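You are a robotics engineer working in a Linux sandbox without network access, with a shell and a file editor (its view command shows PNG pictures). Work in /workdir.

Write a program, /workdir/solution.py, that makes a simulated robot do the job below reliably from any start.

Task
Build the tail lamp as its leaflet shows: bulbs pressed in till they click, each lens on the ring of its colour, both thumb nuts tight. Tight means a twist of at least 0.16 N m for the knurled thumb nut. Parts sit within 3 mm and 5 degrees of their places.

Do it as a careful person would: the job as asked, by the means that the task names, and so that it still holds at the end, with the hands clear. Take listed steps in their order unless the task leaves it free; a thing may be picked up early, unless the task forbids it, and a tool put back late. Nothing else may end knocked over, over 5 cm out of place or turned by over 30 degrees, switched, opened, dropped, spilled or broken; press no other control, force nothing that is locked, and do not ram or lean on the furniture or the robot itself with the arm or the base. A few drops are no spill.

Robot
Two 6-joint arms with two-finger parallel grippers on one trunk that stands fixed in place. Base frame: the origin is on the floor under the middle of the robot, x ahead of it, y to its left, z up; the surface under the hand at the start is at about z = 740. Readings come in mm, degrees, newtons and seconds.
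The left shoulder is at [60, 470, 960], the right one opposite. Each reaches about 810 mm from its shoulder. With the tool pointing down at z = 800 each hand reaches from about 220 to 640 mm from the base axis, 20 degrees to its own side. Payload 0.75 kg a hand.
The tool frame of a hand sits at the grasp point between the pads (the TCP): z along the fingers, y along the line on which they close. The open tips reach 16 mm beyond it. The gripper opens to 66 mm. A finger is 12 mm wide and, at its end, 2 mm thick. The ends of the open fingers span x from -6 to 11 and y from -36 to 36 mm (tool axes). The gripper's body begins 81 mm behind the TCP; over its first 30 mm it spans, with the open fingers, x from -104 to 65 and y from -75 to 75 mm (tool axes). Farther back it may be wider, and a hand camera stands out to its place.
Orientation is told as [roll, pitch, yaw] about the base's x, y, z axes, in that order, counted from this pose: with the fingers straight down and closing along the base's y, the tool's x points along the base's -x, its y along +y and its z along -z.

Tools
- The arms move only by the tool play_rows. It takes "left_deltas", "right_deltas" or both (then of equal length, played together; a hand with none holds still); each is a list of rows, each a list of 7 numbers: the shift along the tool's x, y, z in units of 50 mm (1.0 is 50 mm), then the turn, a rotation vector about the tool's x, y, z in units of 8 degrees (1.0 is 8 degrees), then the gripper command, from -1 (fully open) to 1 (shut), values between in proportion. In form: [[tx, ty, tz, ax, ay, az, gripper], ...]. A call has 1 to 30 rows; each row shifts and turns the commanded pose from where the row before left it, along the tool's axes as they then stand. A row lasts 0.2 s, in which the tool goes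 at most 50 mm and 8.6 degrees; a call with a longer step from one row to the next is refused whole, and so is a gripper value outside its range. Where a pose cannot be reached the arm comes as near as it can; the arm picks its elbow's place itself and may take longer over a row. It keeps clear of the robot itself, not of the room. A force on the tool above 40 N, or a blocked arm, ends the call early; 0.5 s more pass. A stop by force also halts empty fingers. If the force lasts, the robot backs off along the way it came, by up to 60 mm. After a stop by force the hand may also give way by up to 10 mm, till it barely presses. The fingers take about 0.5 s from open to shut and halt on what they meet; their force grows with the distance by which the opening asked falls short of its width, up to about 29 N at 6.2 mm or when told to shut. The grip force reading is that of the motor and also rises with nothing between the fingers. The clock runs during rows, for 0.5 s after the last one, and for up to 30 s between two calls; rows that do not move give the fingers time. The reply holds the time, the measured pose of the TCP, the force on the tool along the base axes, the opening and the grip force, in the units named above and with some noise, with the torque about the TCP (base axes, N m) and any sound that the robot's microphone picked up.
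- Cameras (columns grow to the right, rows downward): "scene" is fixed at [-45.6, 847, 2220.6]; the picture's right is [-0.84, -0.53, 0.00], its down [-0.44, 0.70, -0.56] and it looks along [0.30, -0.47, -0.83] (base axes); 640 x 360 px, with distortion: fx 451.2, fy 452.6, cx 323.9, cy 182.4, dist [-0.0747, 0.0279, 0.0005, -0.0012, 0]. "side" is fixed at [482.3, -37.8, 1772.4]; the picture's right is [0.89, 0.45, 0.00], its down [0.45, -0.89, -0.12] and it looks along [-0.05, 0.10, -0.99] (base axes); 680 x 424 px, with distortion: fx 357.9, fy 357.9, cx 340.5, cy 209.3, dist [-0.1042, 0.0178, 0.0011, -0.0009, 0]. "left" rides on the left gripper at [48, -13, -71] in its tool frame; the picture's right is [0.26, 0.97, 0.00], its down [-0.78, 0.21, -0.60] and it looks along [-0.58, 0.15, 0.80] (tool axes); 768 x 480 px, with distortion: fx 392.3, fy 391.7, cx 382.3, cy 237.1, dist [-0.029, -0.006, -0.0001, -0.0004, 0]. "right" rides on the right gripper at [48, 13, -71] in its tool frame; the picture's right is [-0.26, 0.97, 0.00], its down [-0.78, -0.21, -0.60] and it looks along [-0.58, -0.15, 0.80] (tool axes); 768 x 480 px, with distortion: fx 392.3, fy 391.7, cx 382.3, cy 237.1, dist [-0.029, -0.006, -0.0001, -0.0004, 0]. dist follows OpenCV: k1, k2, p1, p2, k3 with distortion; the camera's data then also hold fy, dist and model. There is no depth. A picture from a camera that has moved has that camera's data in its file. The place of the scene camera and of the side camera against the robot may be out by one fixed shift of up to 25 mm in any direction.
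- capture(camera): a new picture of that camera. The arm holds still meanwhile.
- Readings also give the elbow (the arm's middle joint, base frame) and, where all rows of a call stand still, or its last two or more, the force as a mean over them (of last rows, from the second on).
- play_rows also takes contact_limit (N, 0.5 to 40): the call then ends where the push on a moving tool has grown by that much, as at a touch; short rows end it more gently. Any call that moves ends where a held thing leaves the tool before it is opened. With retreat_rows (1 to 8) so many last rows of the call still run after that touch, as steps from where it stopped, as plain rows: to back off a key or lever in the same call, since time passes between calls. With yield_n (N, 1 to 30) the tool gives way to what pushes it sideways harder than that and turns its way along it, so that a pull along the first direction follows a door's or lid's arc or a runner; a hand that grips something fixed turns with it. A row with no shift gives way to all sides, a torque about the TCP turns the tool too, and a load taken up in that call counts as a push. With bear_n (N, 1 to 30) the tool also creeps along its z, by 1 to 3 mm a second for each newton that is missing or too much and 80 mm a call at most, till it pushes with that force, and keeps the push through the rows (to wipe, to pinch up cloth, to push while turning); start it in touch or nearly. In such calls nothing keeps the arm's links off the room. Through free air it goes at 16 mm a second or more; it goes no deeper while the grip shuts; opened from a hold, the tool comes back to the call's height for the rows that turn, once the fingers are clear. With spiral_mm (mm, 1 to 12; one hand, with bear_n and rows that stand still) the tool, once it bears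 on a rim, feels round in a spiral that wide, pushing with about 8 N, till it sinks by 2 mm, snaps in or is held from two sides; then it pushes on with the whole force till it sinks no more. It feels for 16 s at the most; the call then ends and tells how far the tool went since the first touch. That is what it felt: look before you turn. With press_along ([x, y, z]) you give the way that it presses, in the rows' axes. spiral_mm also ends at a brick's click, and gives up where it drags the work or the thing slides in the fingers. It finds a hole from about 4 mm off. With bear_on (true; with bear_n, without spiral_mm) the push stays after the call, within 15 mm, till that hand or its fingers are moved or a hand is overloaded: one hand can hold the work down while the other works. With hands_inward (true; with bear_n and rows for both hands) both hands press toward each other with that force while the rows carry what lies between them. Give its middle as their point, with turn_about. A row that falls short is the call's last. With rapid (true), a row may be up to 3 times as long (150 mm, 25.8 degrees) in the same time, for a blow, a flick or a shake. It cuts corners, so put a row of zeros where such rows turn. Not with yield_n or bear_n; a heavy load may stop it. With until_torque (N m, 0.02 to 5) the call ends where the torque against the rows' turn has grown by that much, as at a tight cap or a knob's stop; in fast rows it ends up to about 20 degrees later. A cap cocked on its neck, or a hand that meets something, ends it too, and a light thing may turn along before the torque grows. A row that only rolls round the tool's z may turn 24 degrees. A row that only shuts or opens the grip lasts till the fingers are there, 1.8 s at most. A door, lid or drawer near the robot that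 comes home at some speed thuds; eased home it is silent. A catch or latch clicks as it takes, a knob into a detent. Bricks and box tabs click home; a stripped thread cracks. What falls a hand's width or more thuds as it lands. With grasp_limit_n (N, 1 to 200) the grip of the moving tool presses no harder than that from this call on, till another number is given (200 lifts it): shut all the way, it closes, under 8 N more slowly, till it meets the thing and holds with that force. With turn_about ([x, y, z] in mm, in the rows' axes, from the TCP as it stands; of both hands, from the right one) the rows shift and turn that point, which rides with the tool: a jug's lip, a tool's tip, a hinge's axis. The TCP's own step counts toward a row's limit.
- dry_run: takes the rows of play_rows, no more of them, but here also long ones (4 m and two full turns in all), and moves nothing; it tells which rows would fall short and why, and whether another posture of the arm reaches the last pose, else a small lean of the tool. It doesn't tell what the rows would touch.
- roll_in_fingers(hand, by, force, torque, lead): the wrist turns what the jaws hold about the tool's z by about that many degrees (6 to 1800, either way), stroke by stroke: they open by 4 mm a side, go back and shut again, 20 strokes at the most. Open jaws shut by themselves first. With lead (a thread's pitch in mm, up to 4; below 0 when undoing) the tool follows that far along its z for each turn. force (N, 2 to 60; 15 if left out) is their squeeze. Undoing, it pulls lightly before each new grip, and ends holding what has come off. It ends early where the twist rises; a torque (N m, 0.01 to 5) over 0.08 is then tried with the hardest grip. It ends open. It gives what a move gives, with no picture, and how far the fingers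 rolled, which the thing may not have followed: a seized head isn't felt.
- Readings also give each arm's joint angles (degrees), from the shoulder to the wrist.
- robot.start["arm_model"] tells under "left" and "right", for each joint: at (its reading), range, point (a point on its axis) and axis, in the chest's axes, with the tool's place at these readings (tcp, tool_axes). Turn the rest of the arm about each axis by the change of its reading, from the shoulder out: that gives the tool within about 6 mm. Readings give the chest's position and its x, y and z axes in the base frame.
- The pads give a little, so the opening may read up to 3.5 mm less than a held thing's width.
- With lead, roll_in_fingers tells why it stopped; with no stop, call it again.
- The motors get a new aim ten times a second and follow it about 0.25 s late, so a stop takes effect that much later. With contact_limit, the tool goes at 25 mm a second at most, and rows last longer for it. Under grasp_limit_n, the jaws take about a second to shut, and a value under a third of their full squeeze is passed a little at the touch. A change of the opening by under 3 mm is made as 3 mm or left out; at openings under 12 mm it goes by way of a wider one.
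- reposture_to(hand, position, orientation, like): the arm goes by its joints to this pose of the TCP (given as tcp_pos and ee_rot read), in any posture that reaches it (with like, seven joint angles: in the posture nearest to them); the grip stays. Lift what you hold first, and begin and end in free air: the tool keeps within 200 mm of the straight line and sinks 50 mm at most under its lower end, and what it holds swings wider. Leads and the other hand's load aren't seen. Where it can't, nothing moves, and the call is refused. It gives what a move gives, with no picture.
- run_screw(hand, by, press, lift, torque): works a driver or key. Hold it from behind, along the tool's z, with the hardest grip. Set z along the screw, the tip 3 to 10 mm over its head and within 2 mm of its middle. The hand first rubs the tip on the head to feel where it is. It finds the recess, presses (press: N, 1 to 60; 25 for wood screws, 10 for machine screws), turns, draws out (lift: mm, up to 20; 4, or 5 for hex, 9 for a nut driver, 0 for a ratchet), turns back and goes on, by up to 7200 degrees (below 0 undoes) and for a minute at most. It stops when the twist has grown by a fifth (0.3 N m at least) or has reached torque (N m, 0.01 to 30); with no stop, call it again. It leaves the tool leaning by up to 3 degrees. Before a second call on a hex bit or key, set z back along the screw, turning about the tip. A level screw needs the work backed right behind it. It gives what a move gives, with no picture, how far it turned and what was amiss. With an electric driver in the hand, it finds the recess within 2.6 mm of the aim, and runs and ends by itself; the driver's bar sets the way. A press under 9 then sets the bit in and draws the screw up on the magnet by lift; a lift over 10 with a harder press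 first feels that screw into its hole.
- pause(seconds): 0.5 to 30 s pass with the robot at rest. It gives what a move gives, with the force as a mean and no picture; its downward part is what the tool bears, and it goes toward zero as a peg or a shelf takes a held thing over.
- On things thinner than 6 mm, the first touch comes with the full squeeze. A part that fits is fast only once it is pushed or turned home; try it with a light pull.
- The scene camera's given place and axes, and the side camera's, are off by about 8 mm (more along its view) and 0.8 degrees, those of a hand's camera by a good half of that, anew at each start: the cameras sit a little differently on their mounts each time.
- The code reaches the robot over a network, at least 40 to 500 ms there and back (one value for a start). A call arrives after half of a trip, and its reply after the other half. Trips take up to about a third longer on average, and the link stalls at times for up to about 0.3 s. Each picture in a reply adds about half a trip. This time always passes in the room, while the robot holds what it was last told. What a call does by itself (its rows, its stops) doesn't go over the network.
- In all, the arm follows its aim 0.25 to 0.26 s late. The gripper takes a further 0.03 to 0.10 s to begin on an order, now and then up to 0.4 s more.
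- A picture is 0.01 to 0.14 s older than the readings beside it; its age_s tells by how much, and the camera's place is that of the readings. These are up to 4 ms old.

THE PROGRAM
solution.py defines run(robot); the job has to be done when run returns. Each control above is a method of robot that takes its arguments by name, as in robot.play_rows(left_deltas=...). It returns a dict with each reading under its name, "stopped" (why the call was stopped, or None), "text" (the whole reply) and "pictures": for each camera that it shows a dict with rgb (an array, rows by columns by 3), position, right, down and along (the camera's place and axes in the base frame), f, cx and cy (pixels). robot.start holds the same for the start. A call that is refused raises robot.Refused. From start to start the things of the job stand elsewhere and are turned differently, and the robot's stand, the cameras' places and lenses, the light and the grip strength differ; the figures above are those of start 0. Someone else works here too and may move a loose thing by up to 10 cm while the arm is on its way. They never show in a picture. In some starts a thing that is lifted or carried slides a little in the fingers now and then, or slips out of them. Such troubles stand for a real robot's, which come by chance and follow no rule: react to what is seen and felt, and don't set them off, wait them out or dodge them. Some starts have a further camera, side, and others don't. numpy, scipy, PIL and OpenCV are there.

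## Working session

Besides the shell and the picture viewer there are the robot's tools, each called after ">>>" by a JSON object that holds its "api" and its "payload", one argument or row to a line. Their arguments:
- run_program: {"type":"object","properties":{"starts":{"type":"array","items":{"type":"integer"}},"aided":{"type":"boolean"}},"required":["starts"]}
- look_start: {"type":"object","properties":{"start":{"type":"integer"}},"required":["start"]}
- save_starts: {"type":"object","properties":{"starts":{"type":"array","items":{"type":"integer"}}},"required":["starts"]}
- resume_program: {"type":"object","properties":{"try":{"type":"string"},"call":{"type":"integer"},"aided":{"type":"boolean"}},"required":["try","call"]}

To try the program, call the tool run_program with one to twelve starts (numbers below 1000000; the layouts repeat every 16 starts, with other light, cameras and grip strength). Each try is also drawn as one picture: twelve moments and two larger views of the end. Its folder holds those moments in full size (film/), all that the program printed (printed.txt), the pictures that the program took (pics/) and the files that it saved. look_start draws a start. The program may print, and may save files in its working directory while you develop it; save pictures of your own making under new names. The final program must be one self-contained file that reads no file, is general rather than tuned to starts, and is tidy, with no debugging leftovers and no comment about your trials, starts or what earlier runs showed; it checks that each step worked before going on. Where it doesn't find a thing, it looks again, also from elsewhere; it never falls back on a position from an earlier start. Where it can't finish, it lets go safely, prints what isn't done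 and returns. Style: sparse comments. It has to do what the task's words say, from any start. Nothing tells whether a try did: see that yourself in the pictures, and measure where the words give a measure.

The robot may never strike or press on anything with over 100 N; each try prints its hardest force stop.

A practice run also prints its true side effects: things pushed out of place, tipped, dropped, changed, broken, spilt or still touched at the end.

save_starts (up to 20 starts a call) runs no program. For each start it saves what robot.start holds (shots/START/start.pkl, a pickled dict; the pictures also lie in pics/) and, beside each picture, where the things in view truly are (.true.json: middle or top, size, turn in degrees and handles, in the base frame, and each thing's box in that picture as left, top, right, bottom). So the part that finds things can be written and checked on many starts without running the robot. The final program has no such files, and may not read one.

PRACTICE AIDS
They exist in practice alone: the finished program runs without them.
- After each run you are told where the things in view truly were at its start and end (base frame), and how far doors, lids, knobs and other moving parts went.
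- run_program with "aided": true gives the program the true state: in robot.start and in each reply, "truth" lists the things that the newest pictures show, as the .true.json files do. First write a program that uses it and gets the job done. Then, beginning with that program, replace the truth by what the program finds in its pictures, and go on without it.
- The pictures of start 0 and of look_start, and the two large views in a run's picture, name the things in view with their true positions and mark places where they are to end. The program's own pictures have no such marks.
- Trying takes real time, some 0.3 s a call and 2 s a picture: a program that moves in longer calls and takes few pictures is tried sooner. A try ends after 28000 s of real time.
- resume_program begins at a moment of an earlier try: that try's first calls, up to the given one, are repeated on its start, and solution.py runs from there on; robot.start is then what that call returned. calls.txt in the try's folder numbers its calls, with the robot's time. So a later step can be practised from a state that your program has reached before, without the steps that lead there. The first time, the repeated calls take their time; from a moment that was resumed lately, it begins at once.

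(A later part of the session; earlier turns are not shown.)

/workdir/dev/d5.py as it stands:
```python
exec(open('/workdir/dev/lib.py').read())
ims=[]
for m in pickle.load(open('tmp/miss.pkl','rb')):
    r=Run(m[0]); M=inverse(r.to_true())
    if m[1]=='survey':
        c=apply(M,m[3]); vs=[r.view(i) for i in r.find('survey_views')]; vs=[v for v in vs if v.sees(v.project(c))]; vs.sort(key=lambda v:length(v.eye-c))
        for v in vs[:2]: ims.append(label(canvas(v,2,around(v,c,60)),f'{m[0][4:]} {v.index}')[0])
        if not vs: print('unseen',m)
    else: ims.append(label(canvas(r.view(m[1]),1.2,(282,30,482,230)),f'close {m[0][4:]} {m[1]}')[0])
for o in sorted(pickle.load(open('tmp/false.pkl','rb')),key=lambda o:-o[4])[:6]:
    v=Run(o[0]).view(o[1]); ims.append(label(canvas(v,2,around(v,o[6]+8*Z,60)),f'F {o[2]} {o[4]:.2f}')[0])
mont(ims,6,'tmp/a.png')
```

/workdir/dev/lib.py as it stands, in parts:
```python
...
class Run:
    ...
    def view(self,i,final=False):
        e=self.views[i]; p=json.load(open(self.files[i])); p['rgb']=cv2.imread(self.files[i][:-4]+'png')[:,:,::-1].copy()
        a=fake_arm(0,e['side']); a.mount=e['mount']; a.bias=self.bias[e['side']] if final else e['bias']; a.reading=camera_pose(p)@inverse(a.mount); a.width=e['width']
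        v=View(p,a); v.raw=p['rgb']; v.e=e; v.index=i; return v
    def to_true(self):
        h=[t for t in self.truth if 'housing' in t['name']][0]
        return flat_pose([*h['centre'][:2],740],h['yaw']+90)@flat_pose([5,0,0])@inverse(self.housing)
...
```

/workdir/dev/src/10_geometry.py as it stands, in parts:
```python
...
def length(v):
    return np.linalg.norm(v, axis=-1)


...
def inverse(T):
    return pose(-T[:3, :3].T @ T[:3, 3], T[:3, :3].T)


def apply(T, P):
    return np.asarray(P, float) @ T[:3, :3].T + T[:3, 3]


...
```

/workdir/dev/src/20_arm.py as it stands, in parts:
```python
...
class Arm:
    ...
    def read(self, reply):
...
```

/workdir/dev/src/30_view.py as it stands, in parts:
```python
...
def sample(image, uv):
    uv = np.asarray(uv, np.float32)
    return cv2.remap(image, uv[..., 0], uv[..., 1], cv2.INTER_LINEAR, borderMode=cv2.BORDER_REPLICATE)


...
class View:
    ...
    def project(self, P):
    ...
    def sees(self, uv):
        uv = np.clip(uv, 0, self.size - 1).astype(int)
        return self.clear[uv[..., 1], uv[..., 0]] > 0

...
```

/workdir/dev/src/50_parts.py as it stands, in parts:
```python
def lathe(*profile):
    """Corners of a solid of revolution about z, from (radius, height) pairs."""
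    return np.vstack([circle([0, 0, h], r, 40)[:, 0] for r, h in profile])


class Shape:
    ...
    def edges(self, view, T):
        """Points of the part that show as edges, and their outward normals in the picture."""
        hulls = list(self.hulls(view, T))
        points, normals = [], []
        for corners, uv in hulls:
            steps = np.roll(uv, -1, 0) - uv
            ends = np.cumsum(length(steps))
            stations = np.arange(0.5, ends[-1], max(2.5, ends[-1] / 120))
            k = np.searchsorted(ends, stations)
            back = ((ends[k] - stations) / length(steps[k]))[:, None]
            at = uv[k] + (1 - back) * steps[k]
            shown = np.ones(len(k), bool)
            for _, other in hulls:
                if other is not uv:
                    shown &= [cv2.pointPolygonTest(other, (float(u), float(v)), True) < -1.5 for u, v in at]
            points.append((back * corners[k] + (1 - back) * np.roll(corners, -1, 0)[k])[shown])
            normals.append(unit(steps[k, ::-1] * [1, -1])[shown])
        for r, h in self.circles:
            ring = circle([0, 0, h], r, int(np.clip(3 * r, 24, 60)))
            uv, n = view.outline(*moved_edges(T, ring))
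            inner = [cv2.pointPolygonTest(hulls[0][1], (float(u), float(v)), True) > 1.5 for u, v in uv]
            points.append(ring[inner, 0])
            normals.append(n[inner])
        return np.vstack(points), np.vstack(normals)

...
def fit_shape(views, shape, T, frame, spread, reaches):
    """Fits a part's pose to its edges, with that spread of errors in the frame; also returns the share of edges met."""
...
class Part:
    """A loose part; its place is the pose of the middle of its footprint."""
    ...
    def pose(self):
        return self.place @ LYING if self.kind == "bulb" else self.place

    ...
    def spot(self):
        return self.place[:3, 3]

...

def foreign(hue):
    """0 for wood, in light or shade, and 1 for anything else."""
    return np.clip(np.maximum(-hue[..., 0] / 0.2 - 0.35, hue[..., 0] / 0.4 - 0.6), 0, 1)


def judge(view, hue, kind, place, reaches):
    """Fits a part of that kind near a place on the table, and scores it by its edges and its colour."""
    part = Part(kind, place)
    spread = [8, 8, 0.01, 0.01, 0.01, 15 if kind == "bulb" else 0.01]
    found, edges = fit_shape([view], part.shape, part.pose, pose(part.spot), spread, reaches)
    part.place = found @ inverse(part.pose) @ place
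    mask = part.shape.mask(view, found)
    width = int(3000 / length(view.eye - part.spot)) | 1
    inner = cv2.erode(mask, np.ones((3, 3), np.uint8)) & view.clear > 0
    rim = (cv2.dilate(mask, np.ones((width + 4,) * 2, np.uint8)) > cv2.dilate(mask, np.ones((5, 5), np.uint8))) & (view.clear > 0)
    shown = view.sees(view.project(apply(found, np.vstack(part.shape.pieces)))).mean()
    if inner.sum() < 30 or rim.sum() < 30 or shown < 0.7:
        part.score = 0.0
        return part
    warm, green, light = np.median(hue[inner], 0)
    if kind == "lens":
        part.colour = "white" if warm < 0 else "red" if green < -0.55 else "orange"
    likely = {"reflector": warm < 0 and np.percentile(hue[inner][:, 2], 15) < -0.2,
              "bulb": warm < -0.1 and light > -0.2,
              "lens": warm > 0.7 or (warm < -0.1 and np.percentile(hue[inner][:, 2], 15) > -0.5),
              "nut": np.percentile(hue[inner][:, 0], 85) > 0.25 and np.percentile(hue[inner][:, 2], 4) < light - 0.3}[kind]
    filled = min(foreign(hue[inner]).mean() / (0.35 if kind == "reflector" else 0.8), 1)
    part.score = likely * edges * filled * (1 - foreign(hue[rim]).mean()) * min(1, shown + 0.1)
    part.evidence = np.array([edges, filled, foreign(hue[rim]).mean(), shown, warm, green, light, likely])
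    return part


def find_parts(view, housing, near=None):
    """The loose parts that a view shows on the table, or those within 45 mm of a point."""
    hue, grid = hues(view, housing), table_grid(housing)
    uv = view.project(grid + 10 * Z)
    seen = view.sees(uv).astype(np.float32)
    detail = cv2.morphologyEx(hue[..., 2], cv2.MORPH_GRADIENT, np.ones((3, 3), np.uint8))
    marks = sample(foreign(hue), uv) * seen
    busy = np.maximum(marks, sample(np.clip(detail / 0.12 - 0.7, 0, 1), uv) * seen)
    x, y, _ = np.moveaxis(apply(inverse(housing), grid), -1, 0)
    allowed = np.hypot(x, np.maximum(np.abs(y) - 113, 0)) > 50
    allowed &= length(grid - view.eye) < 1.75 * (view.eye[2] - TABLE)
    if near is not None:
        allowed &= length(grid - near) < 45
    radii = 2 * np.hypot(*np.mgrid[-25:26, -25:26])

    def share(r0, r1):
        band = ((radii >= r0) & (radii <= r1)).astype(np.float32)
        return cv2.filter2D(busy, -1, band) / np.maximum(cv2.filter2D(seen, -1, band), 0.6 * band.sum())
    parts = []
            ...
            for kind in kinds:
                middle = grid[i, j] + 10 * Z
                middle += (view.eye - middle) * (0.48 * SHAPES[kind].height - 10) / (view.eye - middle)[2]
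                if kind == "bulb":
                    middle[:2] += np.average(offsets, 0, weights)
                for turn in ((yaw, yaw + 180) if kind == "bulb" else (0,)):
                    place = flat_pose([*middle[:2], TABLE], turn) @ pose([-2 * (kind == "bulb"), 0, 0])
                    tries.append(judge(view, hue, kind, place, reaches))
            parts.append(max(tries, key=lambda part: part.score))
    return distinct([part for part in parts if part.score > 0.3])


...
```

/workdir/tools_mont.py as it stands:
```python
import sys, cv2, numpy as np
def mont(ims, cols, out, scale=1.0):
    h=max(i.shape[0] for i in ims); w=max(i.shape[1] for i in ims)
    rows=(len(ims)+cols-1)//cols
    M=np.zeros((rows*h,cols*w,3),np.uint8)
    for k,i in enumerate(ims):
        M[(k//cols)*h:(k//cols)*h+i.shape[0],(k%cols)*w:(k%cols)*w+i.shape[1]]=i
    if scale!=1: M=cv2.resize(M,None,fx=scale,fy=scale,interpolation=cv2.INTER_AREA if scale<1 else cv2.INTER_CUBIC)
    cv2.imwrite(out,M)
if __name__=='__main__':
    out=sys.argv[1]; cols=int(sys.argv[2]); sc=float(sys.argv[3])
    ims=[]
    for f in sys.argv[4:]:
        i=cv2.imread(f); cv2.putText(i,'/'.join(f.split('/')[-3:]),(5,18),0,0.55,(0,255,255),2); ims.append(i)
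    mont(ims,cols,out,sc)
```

View /workdir/tmp/a.png

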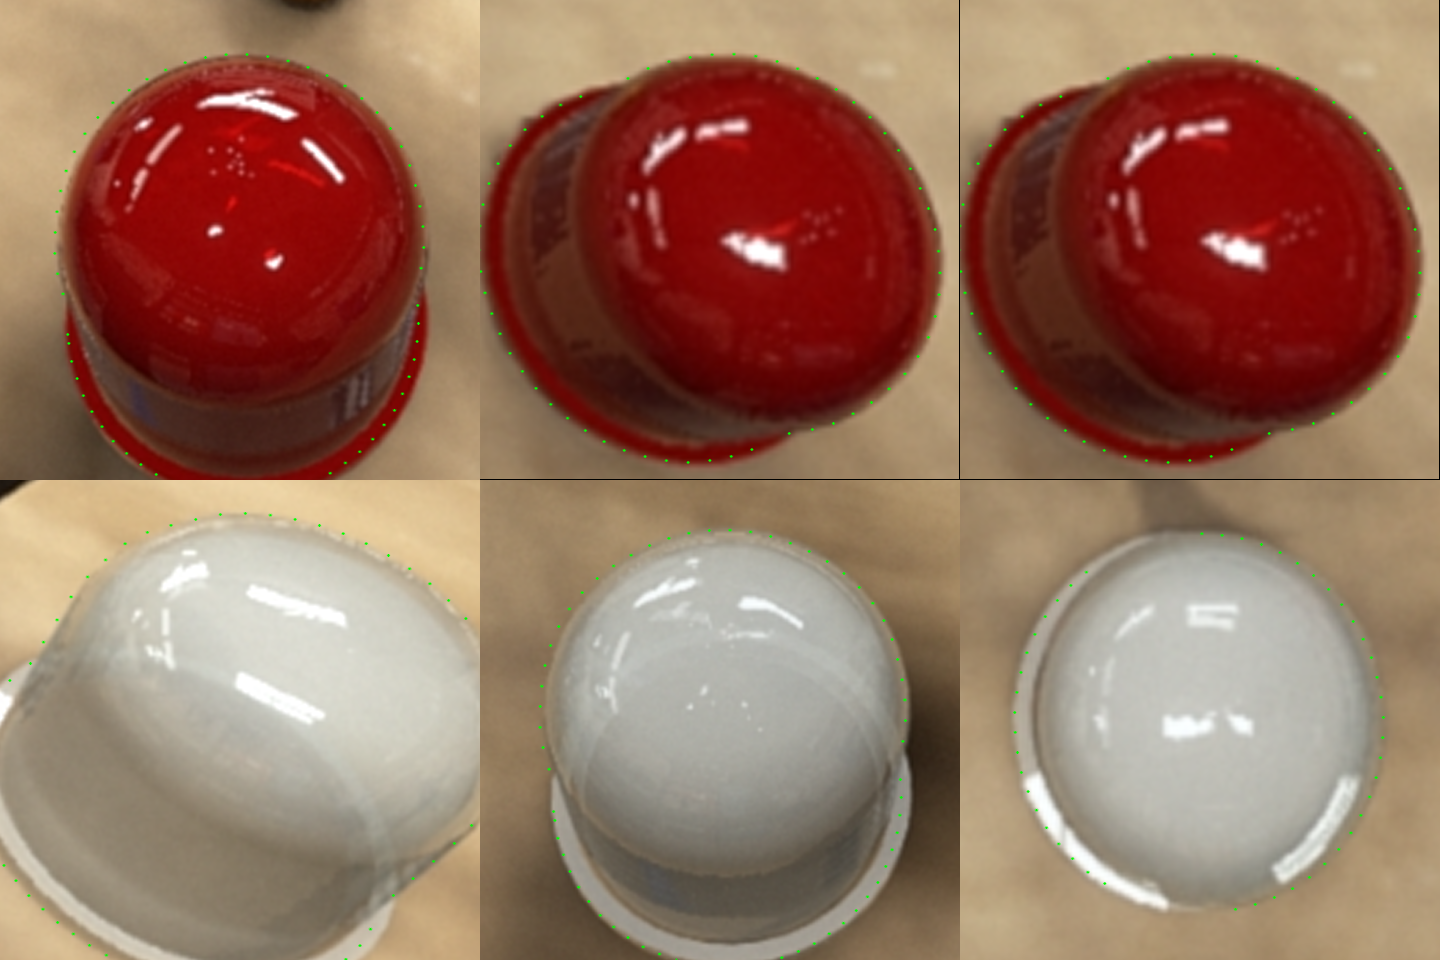

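```bash
cd /workdir && sed -i 's/cv2.pointPolygonTest(other, (float(u), float(v)), True) < -1.5/cv2.pointPolygonTest(other, (float(u), float(v)), False) <= 0/' dev/src/50_parts.py && python dev/d4.py 2>&1 | tail -30 && python dev/d5.py
```

```text
time 0.7453675433638549 worst best-score [0.54 0.8  0.86 0.78 0.38 0.6  0.77 0.89 0.75 0.83 0.81 0.81 0.66 0.77 0.72 0.47]
missed [('006_start1', 'survey', 'red lens', [409.0, -250.0, 765.0]), ('006_start4', 'survey', 'knurled thumb nut', [296.0, -15.0, 747.0]), ('006_start6', 'survey', 'orange lens', [375.0, -33.0, 765.0]), ('007_start19', 42, 'lens'), ('007_start19', 'survey', 'lamp reflector', [396.0, 257.0, 750.0]), ('007_start19', 'survey', 'knurled thumb nut', [289.0, -135.0, 747.0]), ('007_start23', 20, 'reflector'), ('007_start23', 'survey', 'knurled thumb nut', [254.0, -58.0, 747.0]), ('007_start25', 'survey', 'red lens', [410.0, -375.0, 765.0]), ('007_start25', 'survey', 'knurled thumb nut', [238.0, -18.0, 747.0]), ('007_start27', 25, 'nut'), ('007_start27', 'survey', 'knurled thumb nut', [228.0, -29.0, 747.0]), ('007_start29', 'survey', 'knurled thumb nut', [273.0, -176.0, 747.0]), ('007_start29', 'survey', 'knurled thumb nut', [274.0, 78.0, 747.0]), ('007_start30', 22, 'bulb'), ('007_start30', 'survey', 'knurled thumb nut', [301.0, -67.0, 747.0])]
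bulb 211 score [0.32 0.73 0.96] close [0.32 0.77 0.97] warm/green/light [-0.41 -0.05  0.03] [-0.25 -0.03  0.54]
nut 86 score [0.34 0.49 0.85] close [0.37 0.49 0.85] warm/green/light [-0.37 -0.   -1.04] [0.95 0.26 0.54]
orange lens 45 score [0.37 0.55 0.85] close [0.65 0.75 0.84] warm/green/light [ 1.38  0.01 -0.87] [ 1.64  0.22 -0.27]
red lens 33 score [0.56 0.73 0.89] close [0.56 0.7  0.85] warm/green/light [ 1.24 -0.94 -2.29] [ 1.66 -0.65 -1.8 ]
reflector 191 score [0.5  0.71 0.85] close [0.62 0.73 0.83] warm/green/light [-0.3  -0.06 -1.06] [-0.03 -0.02 -0.25]
white lens 41 score [0.44 0.55 0.92] close [0.81 0.88 0.92] warm/green/light [-0.41 -0.04 -0.02] [-0.26 -0.02  0.39]
bulb yaw (array([-180., -170., -160., -150., -130.,  -10.,   -0.,   20.,   60.,   90.,  150.,  160.,  170.,  180.]), array([103,   1,   1,   1,   1,   1,   6,   2,   1,   3,   1,   1,   1,  88]))
88 false
006_start12 18 bulb 0.6 [ 0.67  0.97  0.08  0.92 -0.26 -0.05 -0.19  1.  ] [431. 201. 740.]
006_start1 20 bulb 0.59 [ 0.75  0.98  0.2   0.94 -0.25 -0.06 -0.15  1.  ] [589. 226. 740.]
007_start30 18 bulb 0.57 [ 0.67  1.    0.16  0.94 -0.31 -0.06 -0.1   1.  ] [592. 319. 740.]
006_start1 14 bulb 0.56 [ 0.72  1.    0.23  1.   -0.34 -0.05  0.19  1.  ] [430.  58. 740.]
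006_start4 14 bulb 0.55 [ 0.73  1.    0.24  1.   -0.34 -0.05  0.1   1.  ] [455.  31. 740.]
006_start6 14 bulb 0.55 [ 0.73  1.    0.25  1.   -0.33 -0.06  0.11  1.  ] [454. 198. 740.]
006_start6 15 bulb 0.55 [ 0.75  1.    0.27  1.   -0.31 -0.05  0.12  1.  ] [453. 200. 740.]
006_start4 35 bulb 0.54 [ 0.72  1.    0.25  1.   -0.39 -0.04  0.13  1.  ] [454.  30. 740.]
006_start4 20 bulb 0.53 [ 0.61  1.    0.13  0.92 -0.28 -0.06 -0.14  1.  ] [439. 299. 740.]
006_start12 41 bulb 0.52 [ 0.62  1.    0.15  0.92 -0.25 -0.03 -0.17  1.  ] [ 521. -416.  740.]
006_start12 36 bulb 0.52 [ 0.73  1.    0.28  1.   -0.41 -0.04  0.27  1.  ] [427. -30. 740.]
006_start12 15 bulb 0.51 [ 0.74  1.    0.3   1.   -0.36 -0.04  0.23  1.  ] [429. -35. 740.]
unseen ('007_start19', 'survey', 'lamp reflector', [396.0, 257.0, 750.0])
```

View /workdir/tmp/a.png

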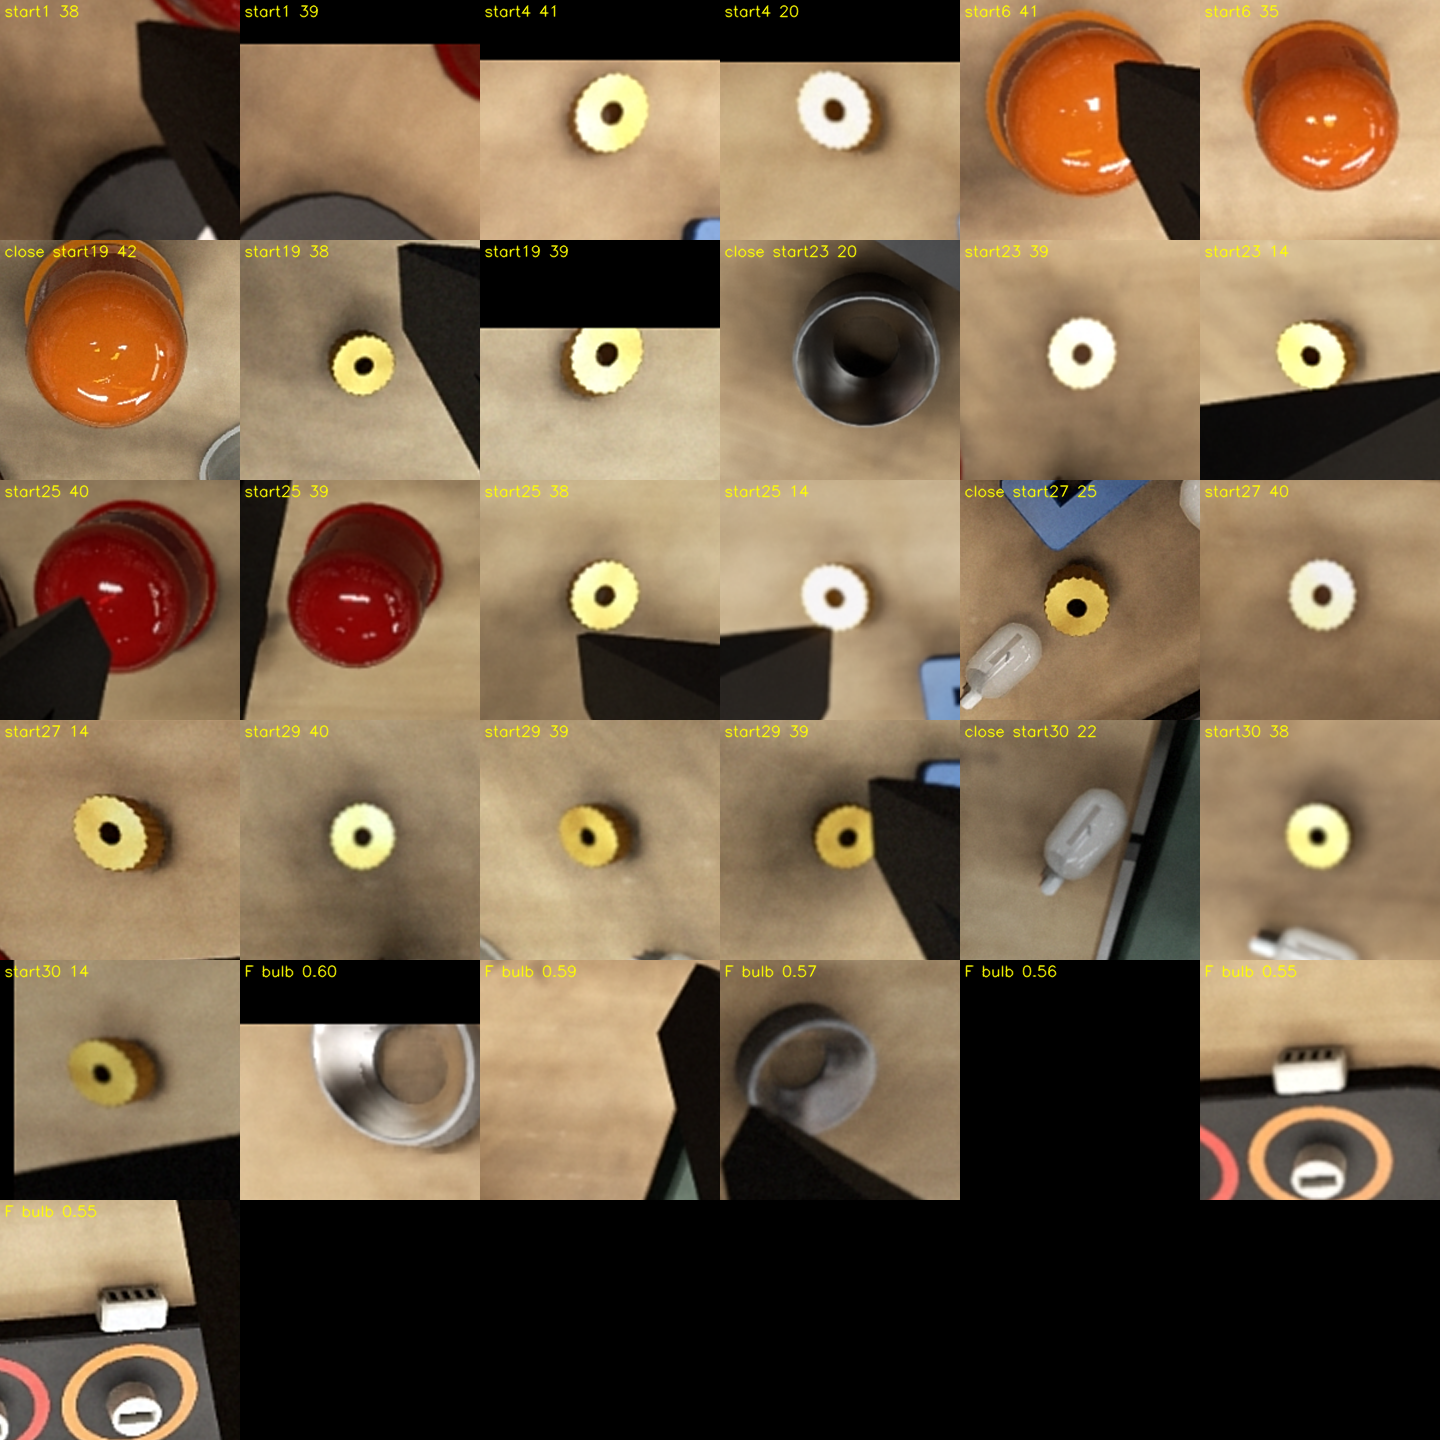

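```bash
cd /workdir && python - <<'E'
p='dev/src/50_parts.py'; s=open(p).read()
old=s[s.index("def foreign(hue)"):s.index("def find_parts")]
new='''def foreign(hue):
    """0 for wood, in light or shade, and 1 for anything else."""
    warm, green = hue[..., 0], hue[..., 1]
    return np.clip(np.maximum.reduce([-warm / 0.2 - 0.35, warm / 0.4 - 0.6, np.abs(green) / 0.06 - 0.7]), 0, 1)


def judge(view, hue, kind, place, reaches):
    """Fits a part of that kind near a place on the table, and scores it by its edges and its colour."""
    part = Part(kind, place, 0.0)
    spread = [8, 8, 0.01, 0.01, 0.01, 15 if kind == "bulb" else 0.01]
    found, edges = fit_shape([view], part.shape, part.pose, pose(part.spot), spread, reaches)
    part.place = found @ inverse(part.pose) @ place
    shown = view.sees(view.project(apply(found, np.vstack(part.shape.pieces)))).mean()
    mask = part.shape.mask(view, found)
    near, far = (cv2.dilate(mask, np.ones((n, n), np.uint8)) for n in (5, 5 + int(3000 / length(view.eye - part.spot))))
    inner = hue[cv2.erode(mask, np.ones((3, 3), np.uint8)) & view.clear > 0]
    around = hue[(far > near) & (view.clear > 0)]
    if min(len(inner), len(around)) < 30 or shown < 0.7:
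        return part
    warm, green, light = np.median(inner, 0)
    shade = np.percentile(inner[:, 2], 20)
    if kind == "reflector":
        likely = warm < 0.05 and shade < -0.2
    elif kind == "bulb":
        likely = warm < -0.12 and light > -0.08
    elif kind == "lens":
        likely = warm > 0.7 or (warm < -0.12 and shade > -0.5)
        part.colour = "white" if warm < 0 else "red" if green < -0.3 else "orange"
    else:
        hole, face = (np.median(sample(hue, view.project(apply(found, lathe((r, 14.5))))[None])[0], 0) for r in (1.3, 7))
        likely = hole[2] < face[2] - 0.3 and (face[1] > 0.04 or face[2] > 0.15)
    filled = min(foreign(inner).mean() / (0.35 if kind in ("reflector", "nut") else 0.8), 1)
    part.score = likely * edges * filled * (1 - 0.7 * foreign(around).mean()) * min(1, shown + 0.1)
    part.evidence = np.array([edges, filled, foreign(around).mean(), shown, warm, green, light, likely])
    return part


'''
s=s.replace(old,new)
s=s.replace("""    allowed = np.hypot(x, np.maximum(np.abs(y) - 113, 0)) > 50
""","""    allowed = (np.hypot(x, np.maximum(np.abs(y) - 113, 0)) > 50) & (np.hypot(x + 45, np.abs(y) - 72) > 20)
""")
s=s.replace("            parts.append(max(tries","            if DEBUG: print(grid[i,j],[(t.kind,t.spot[:2],round(t.score,2),getattr(t,'evidence',None)) for t in tries])\n            parts.append(max(tries")
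s=s.replace("def find_parts","DEBUG = False\ndef find_parts")
open(p,'w').write(s)
E
cat > dev/d6.py <<'E'
exec(open('/workdir/dev/lib.py').read())
DEBUG=True
for name,i,c in (('006_start6',35,[375,-33,740]),('007_start25',39,[410,-375,740]),('007_start19',42,[319,-369,740]),('007_start23',20,[274,45,740]),('007_start30',22,[497,407,740]),('007_start27',25,[311,63,740])):
    r=Run(name); c=apply(inverse(r.to_true()),c); v=r.view(i); print(name,c); print([str(p) for p in find_parts(v,v.e['housing'],c)])
E
python dev/d6.py | cut -c1-330
```

```text
006_start6 [379.89 -30.52 740.  ]
[352.73 -24.2  740.  ] [('nut', array([353.19, -23.61]), np.float64(0.0), array([ 0.47,  1.  ,  0.55,  1.  ,  1.18, -0.03, -1.11,  0.  ])), ('bulb', array([356.45, -27.  ]), np.float64(0.0), array([ 0.58,  1.  ,  0.5 ,  1.  ,  1.25, -0.04, -1.15,  0.  ])), ('bulb', array([356.18, -23.89]), np.float64(0.0), array([ 0.83,  1.  ,  
[361.38 -49.99 740.  ] [('nut', array([363.61, -50.89]), np.float64(0.0), array([ 0.47,  1.  ,  0.55,  1.  ,  1.23, -0.02, -1.16,  0.  ])), ('bulb', array([364.01, -47.18]), np.float64(0.0), array([ 0.64,  1.  ,  0.46,  1.  ,  1.26, -0.05, -1.18,  0.  ])), ('bulb', array([361.65, -45.34]), np.float64(0.0), array([ 0.61,  1.  ,  
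[414.5  -14.64 740.  ] [('nut', array([416.46, -13.69]), np.float64(0.0), array([ 0.56,  1.  ,  0.53,  1.  ,  0.89, -0.01, -0.47,  0.  ])), ('bulb', array([410.6 , -19.75]), np.float64(0.0), array([ 0.65,  1.  ,  0.49,  1.  ,  1.26,  0.06, -0.52,  0.  ])), ('bulb', array([408.15, -14.08]), np.float64(0.0), array([ 0.71,  1.  ,  
[376.87 -29.59 740.  ] [('reflector', array([376.64, -30.35]), np.float64(0.0), array([ 0.6 ,  1.  ,  0.7 ,  1.  ,  1.59,  0.12, -0.91,  0.  ])), ('lens', array([370.06, -32.34]), np.float64(0.35), array([ 0.4 ,  1.  ,  0.17,  1.  ,  1.4 ,  0.08, -0.71,  1.  ]))]
['orange lens']
007_start25 [ 408.86 -372.04  740.  ]
[ 382.58 -358.21  740.  ] [('nut', array([ 383.62, -357.03]), np.float64(0.0), array([ 0.25,  1.  ,  0.57,  1.  ,  1.08, -0.41, -1.8 ,  0.  ])), ('bulb', array([ 386.75, -361.82]), np.float64(0.0), array([ 0.51,  1.  ,  0.52,  1.  ,  1.09, -0.42, -1.81,  0.  ])), ('bulb', array([ 389.86, -360.16]), np.float64(0.0), array([ 0.69,
[ 448.1  -386.96  740.  ] [('nut', array([ 451.53, -388.4 ]), np.float64(0.0), array([ 0.49,  1.  ,  0.48,  1.  ,  1.56, -0.83, -1.92,  0.  ])), ('bulb', array([ 439.69, -386.58]), np.float64(0.0), array([ 0.64,  1.  ,  0.46,  1.  ,  1.86, -1.06, -2.27,  0.  ])), ('bulb', array([ 440.1, -383.9]), np.float64(0.0), array([ 0.73,  
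[ 402.96 -365.2   740.  ] [('reflector', array([ 403.54, -366.89]), np.float64(0.0), array([ 0.61,  1.  ,  0.53,  1.  ,  1.22, -0.56, -1.86,  0.  ])), ('lens', array([ 391.28, -365.25]), np.float64(0.35), array([ 0.45,  0.98,  0.28,  1.  ,  1.05, -0.43, -1.69,  1.  ]))]
[ 425.53 -376.08  740.  ] [('reflector', array([ 426.63, -378.07]), np.float64(0.0), array([ 0.68,  1.  ,  0.47,  1.  ,  1.59, -0.95, -2.14,  0.  ])), ('lens', array([ 406.63, -372.63]), np.float64(0.98), array([ 0.98,  1.  ,  0.  ,  1.  ,  1.29, -0.65, -1.88,  1.  ]))]
['red lens']
007_start19 [ 295.92 -386.27  740.  ]
[ 284.18 -370.41  740.  ] [('nut', array([ 284.05, -370.48]), np.float64(0.0), array([ 0.54,  1.  ,  0.61,  1.  ,  1.41,  0.12, -0.87,  0.  ])), ('bulb', array([ 289.87, -372.36]), np.float64(0.0), array([ 0.56,  1.  ,  0.84,  1.  ,  1.61,  0.16, -0.86,  0.  ])), ('bulb', array([ 285.65, -373.63]), np.float64(0.0), array([ 0.53,
[ 327.35 -370.44  740.  ] [('nut', array([ 326.13, -371.82]), np.float64(0.0), array([ 0.52,  1.  ,  0.65,  1.  ,  1.72,  0.25, -0.52,  0.  ])), ('bulb', array([ 322.5 , -378.61]), np.float64(0.0), array([ 0.52,  1.  ,  0.78,  1.  ,  1.75,  0.28, -0.52,  0.  ])), ('bulb', array([ 322.41, -374.16]), np.float64(0.0), array([ 0.7 ,
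[ 314.84 -379.79  740.  ] [('reflector', array([ 311.43, -381.54]), np.float64(0.0), array([ 0.57,  1.  ,  0.56,  1.  ,  1.84,  0.29, -0.56,  0.  ])), ('lens', array([ 309.1 , -382.91]), np.float64(0.32), array([ 0.44,  1.  ,  0.39,  1.  ,  1.6 ,  0.17, -0.57,  1.  ]))]
['orange lens']
007_start23 [282.13  41.09 740.  ]
[]
007_start30 [489.01 418.29 740.  ]
[488.97 417.56 740.  ] [('nut', array([488.96, 417.06]), np.float64(0.0), array([ 0.41,  1.  ,  0.31,  1.  , -0.33, -0.04,  0.1 ,  0.  ])), ('bulb', array([488.95, 423.11]), np.float64(0.24), array([ 0.38,  0.96,  0.48,  1.  , -0.32, -0.04,  0.03,  1.  ])), ('bulb', array([484.54, 424.71]), np.float64(0.34), array([ 0.51,  1.  ,
[519.83 442.54 740.  ] [('nut', array([521.05, 444.08]), np.float64(0.17), array([ 0.33,  1.  ,  0.7 ,  1.  , -0.41,  0.07, -0.49,  1.  ])), ('bulb', array([522.56, 449.5 ]), np.float64(0.0), array([ 0.31,  1.  ,  0.98,  1.  , -0.42,  0.08, -0.54,  0.  ])), ('bulb', array([521.44, 448.93]), np.float64(0.0), array([ 0.33,  1.  , 
[491.51 433.49 740.  ] [('reflector', array([492.57, 433.4 ]), np.float64(0.16), array([ 0.25,  1.  ,  0.53,  1.  , -0.32, -0.02, -0.35,  1.  ])), ('lens', array([486.55, 434.32]), np.float64(0.0), array([ 0.13,  0.85,  0.5 ,  1.  , -0.32, -0.01, -0.48,  0.  ]))]
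['bulb']
007_start27 [312.47  59.11 740.  ]
[276.32  82.85 740.  ] [('nut', array([275.98,  82.13]), 0.0, None), ('bulb', array([281.53,  79.28]), np.float64(0.0), array([ 0.12,  1.  ,  0.43,  1.  , -0.98, -0.09, -0.25,  0.  ])), ('bulb', array([282.47,  83.02]), np.float64(0.0), array([ 0.27,  1.  ,  0.37,  0.99, -1.  , -0.09, -0.27,  0.  ]))]
[309.27  18.71 740.  ] [('nut', array([309.3 ,  18.04]), np.float64(0.0), array([ 0.32,  1.  ,  0.25,  1.  , -0.39, -0.04,  0.22,  0.  ])), ('bulb', array([309.06,  17.57]), np.float64(0.99), array([ 0.99,  1.  ,  0.  ,  1.  , -0.38, -0.04,  0.21,  1.  ])), ('bulb', array([308.82,  23.9 ]), np.float64(0.76), array([ 0.85,  1.  ,
[313.8   58.45 740.  ] [('nut', array([314.89,  55.03]), np.float64(0.0), array([0.37, 1.  , 0.19, 1.  , 0.36, 0.22, 0.25, 0.  ])), ('bulb', array([312.92,  51.99]), np.float64(0.0), array([ 0.46,  0.88,  0.14,  1.  ,  0.35,  0.2 , -0.01,  0.  ])), ('bulb', array([310.6 ,  57.96]), np.float64(0.0), array([ 0.43,  0.87,  0.15,  1
[300.62  84.11 740.  ] [('reflector', array([301.15,  83.23]), np.float64(0.13), array([ 0.19,  1.  ,  0.45,  0.95, -0.  , -0.02, -0.31,  1.  ])), ('lens', array([295.94,  87.19]), np.float64(0.0), array([ 0.11,  0.6 ,  0.26,  0.83, -0.  , -0.02, -0.29,  0.  ]))]
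[319.48  37.68 740.  ] [('reflector', array([321.44,  36.65]), np.float64(0.0), array([ 0.16,  1.  ,  0.22,  1.  , -0.01, -0.01, -0.04,  0.  ])), ('lens', array([315.59,  42.31]), np.float64(0.0), array([ 0.21,  0.37,  0.09,  1.  ,  0.  , -0.01, -0.07,  0.  ]))]
['bulb']
```

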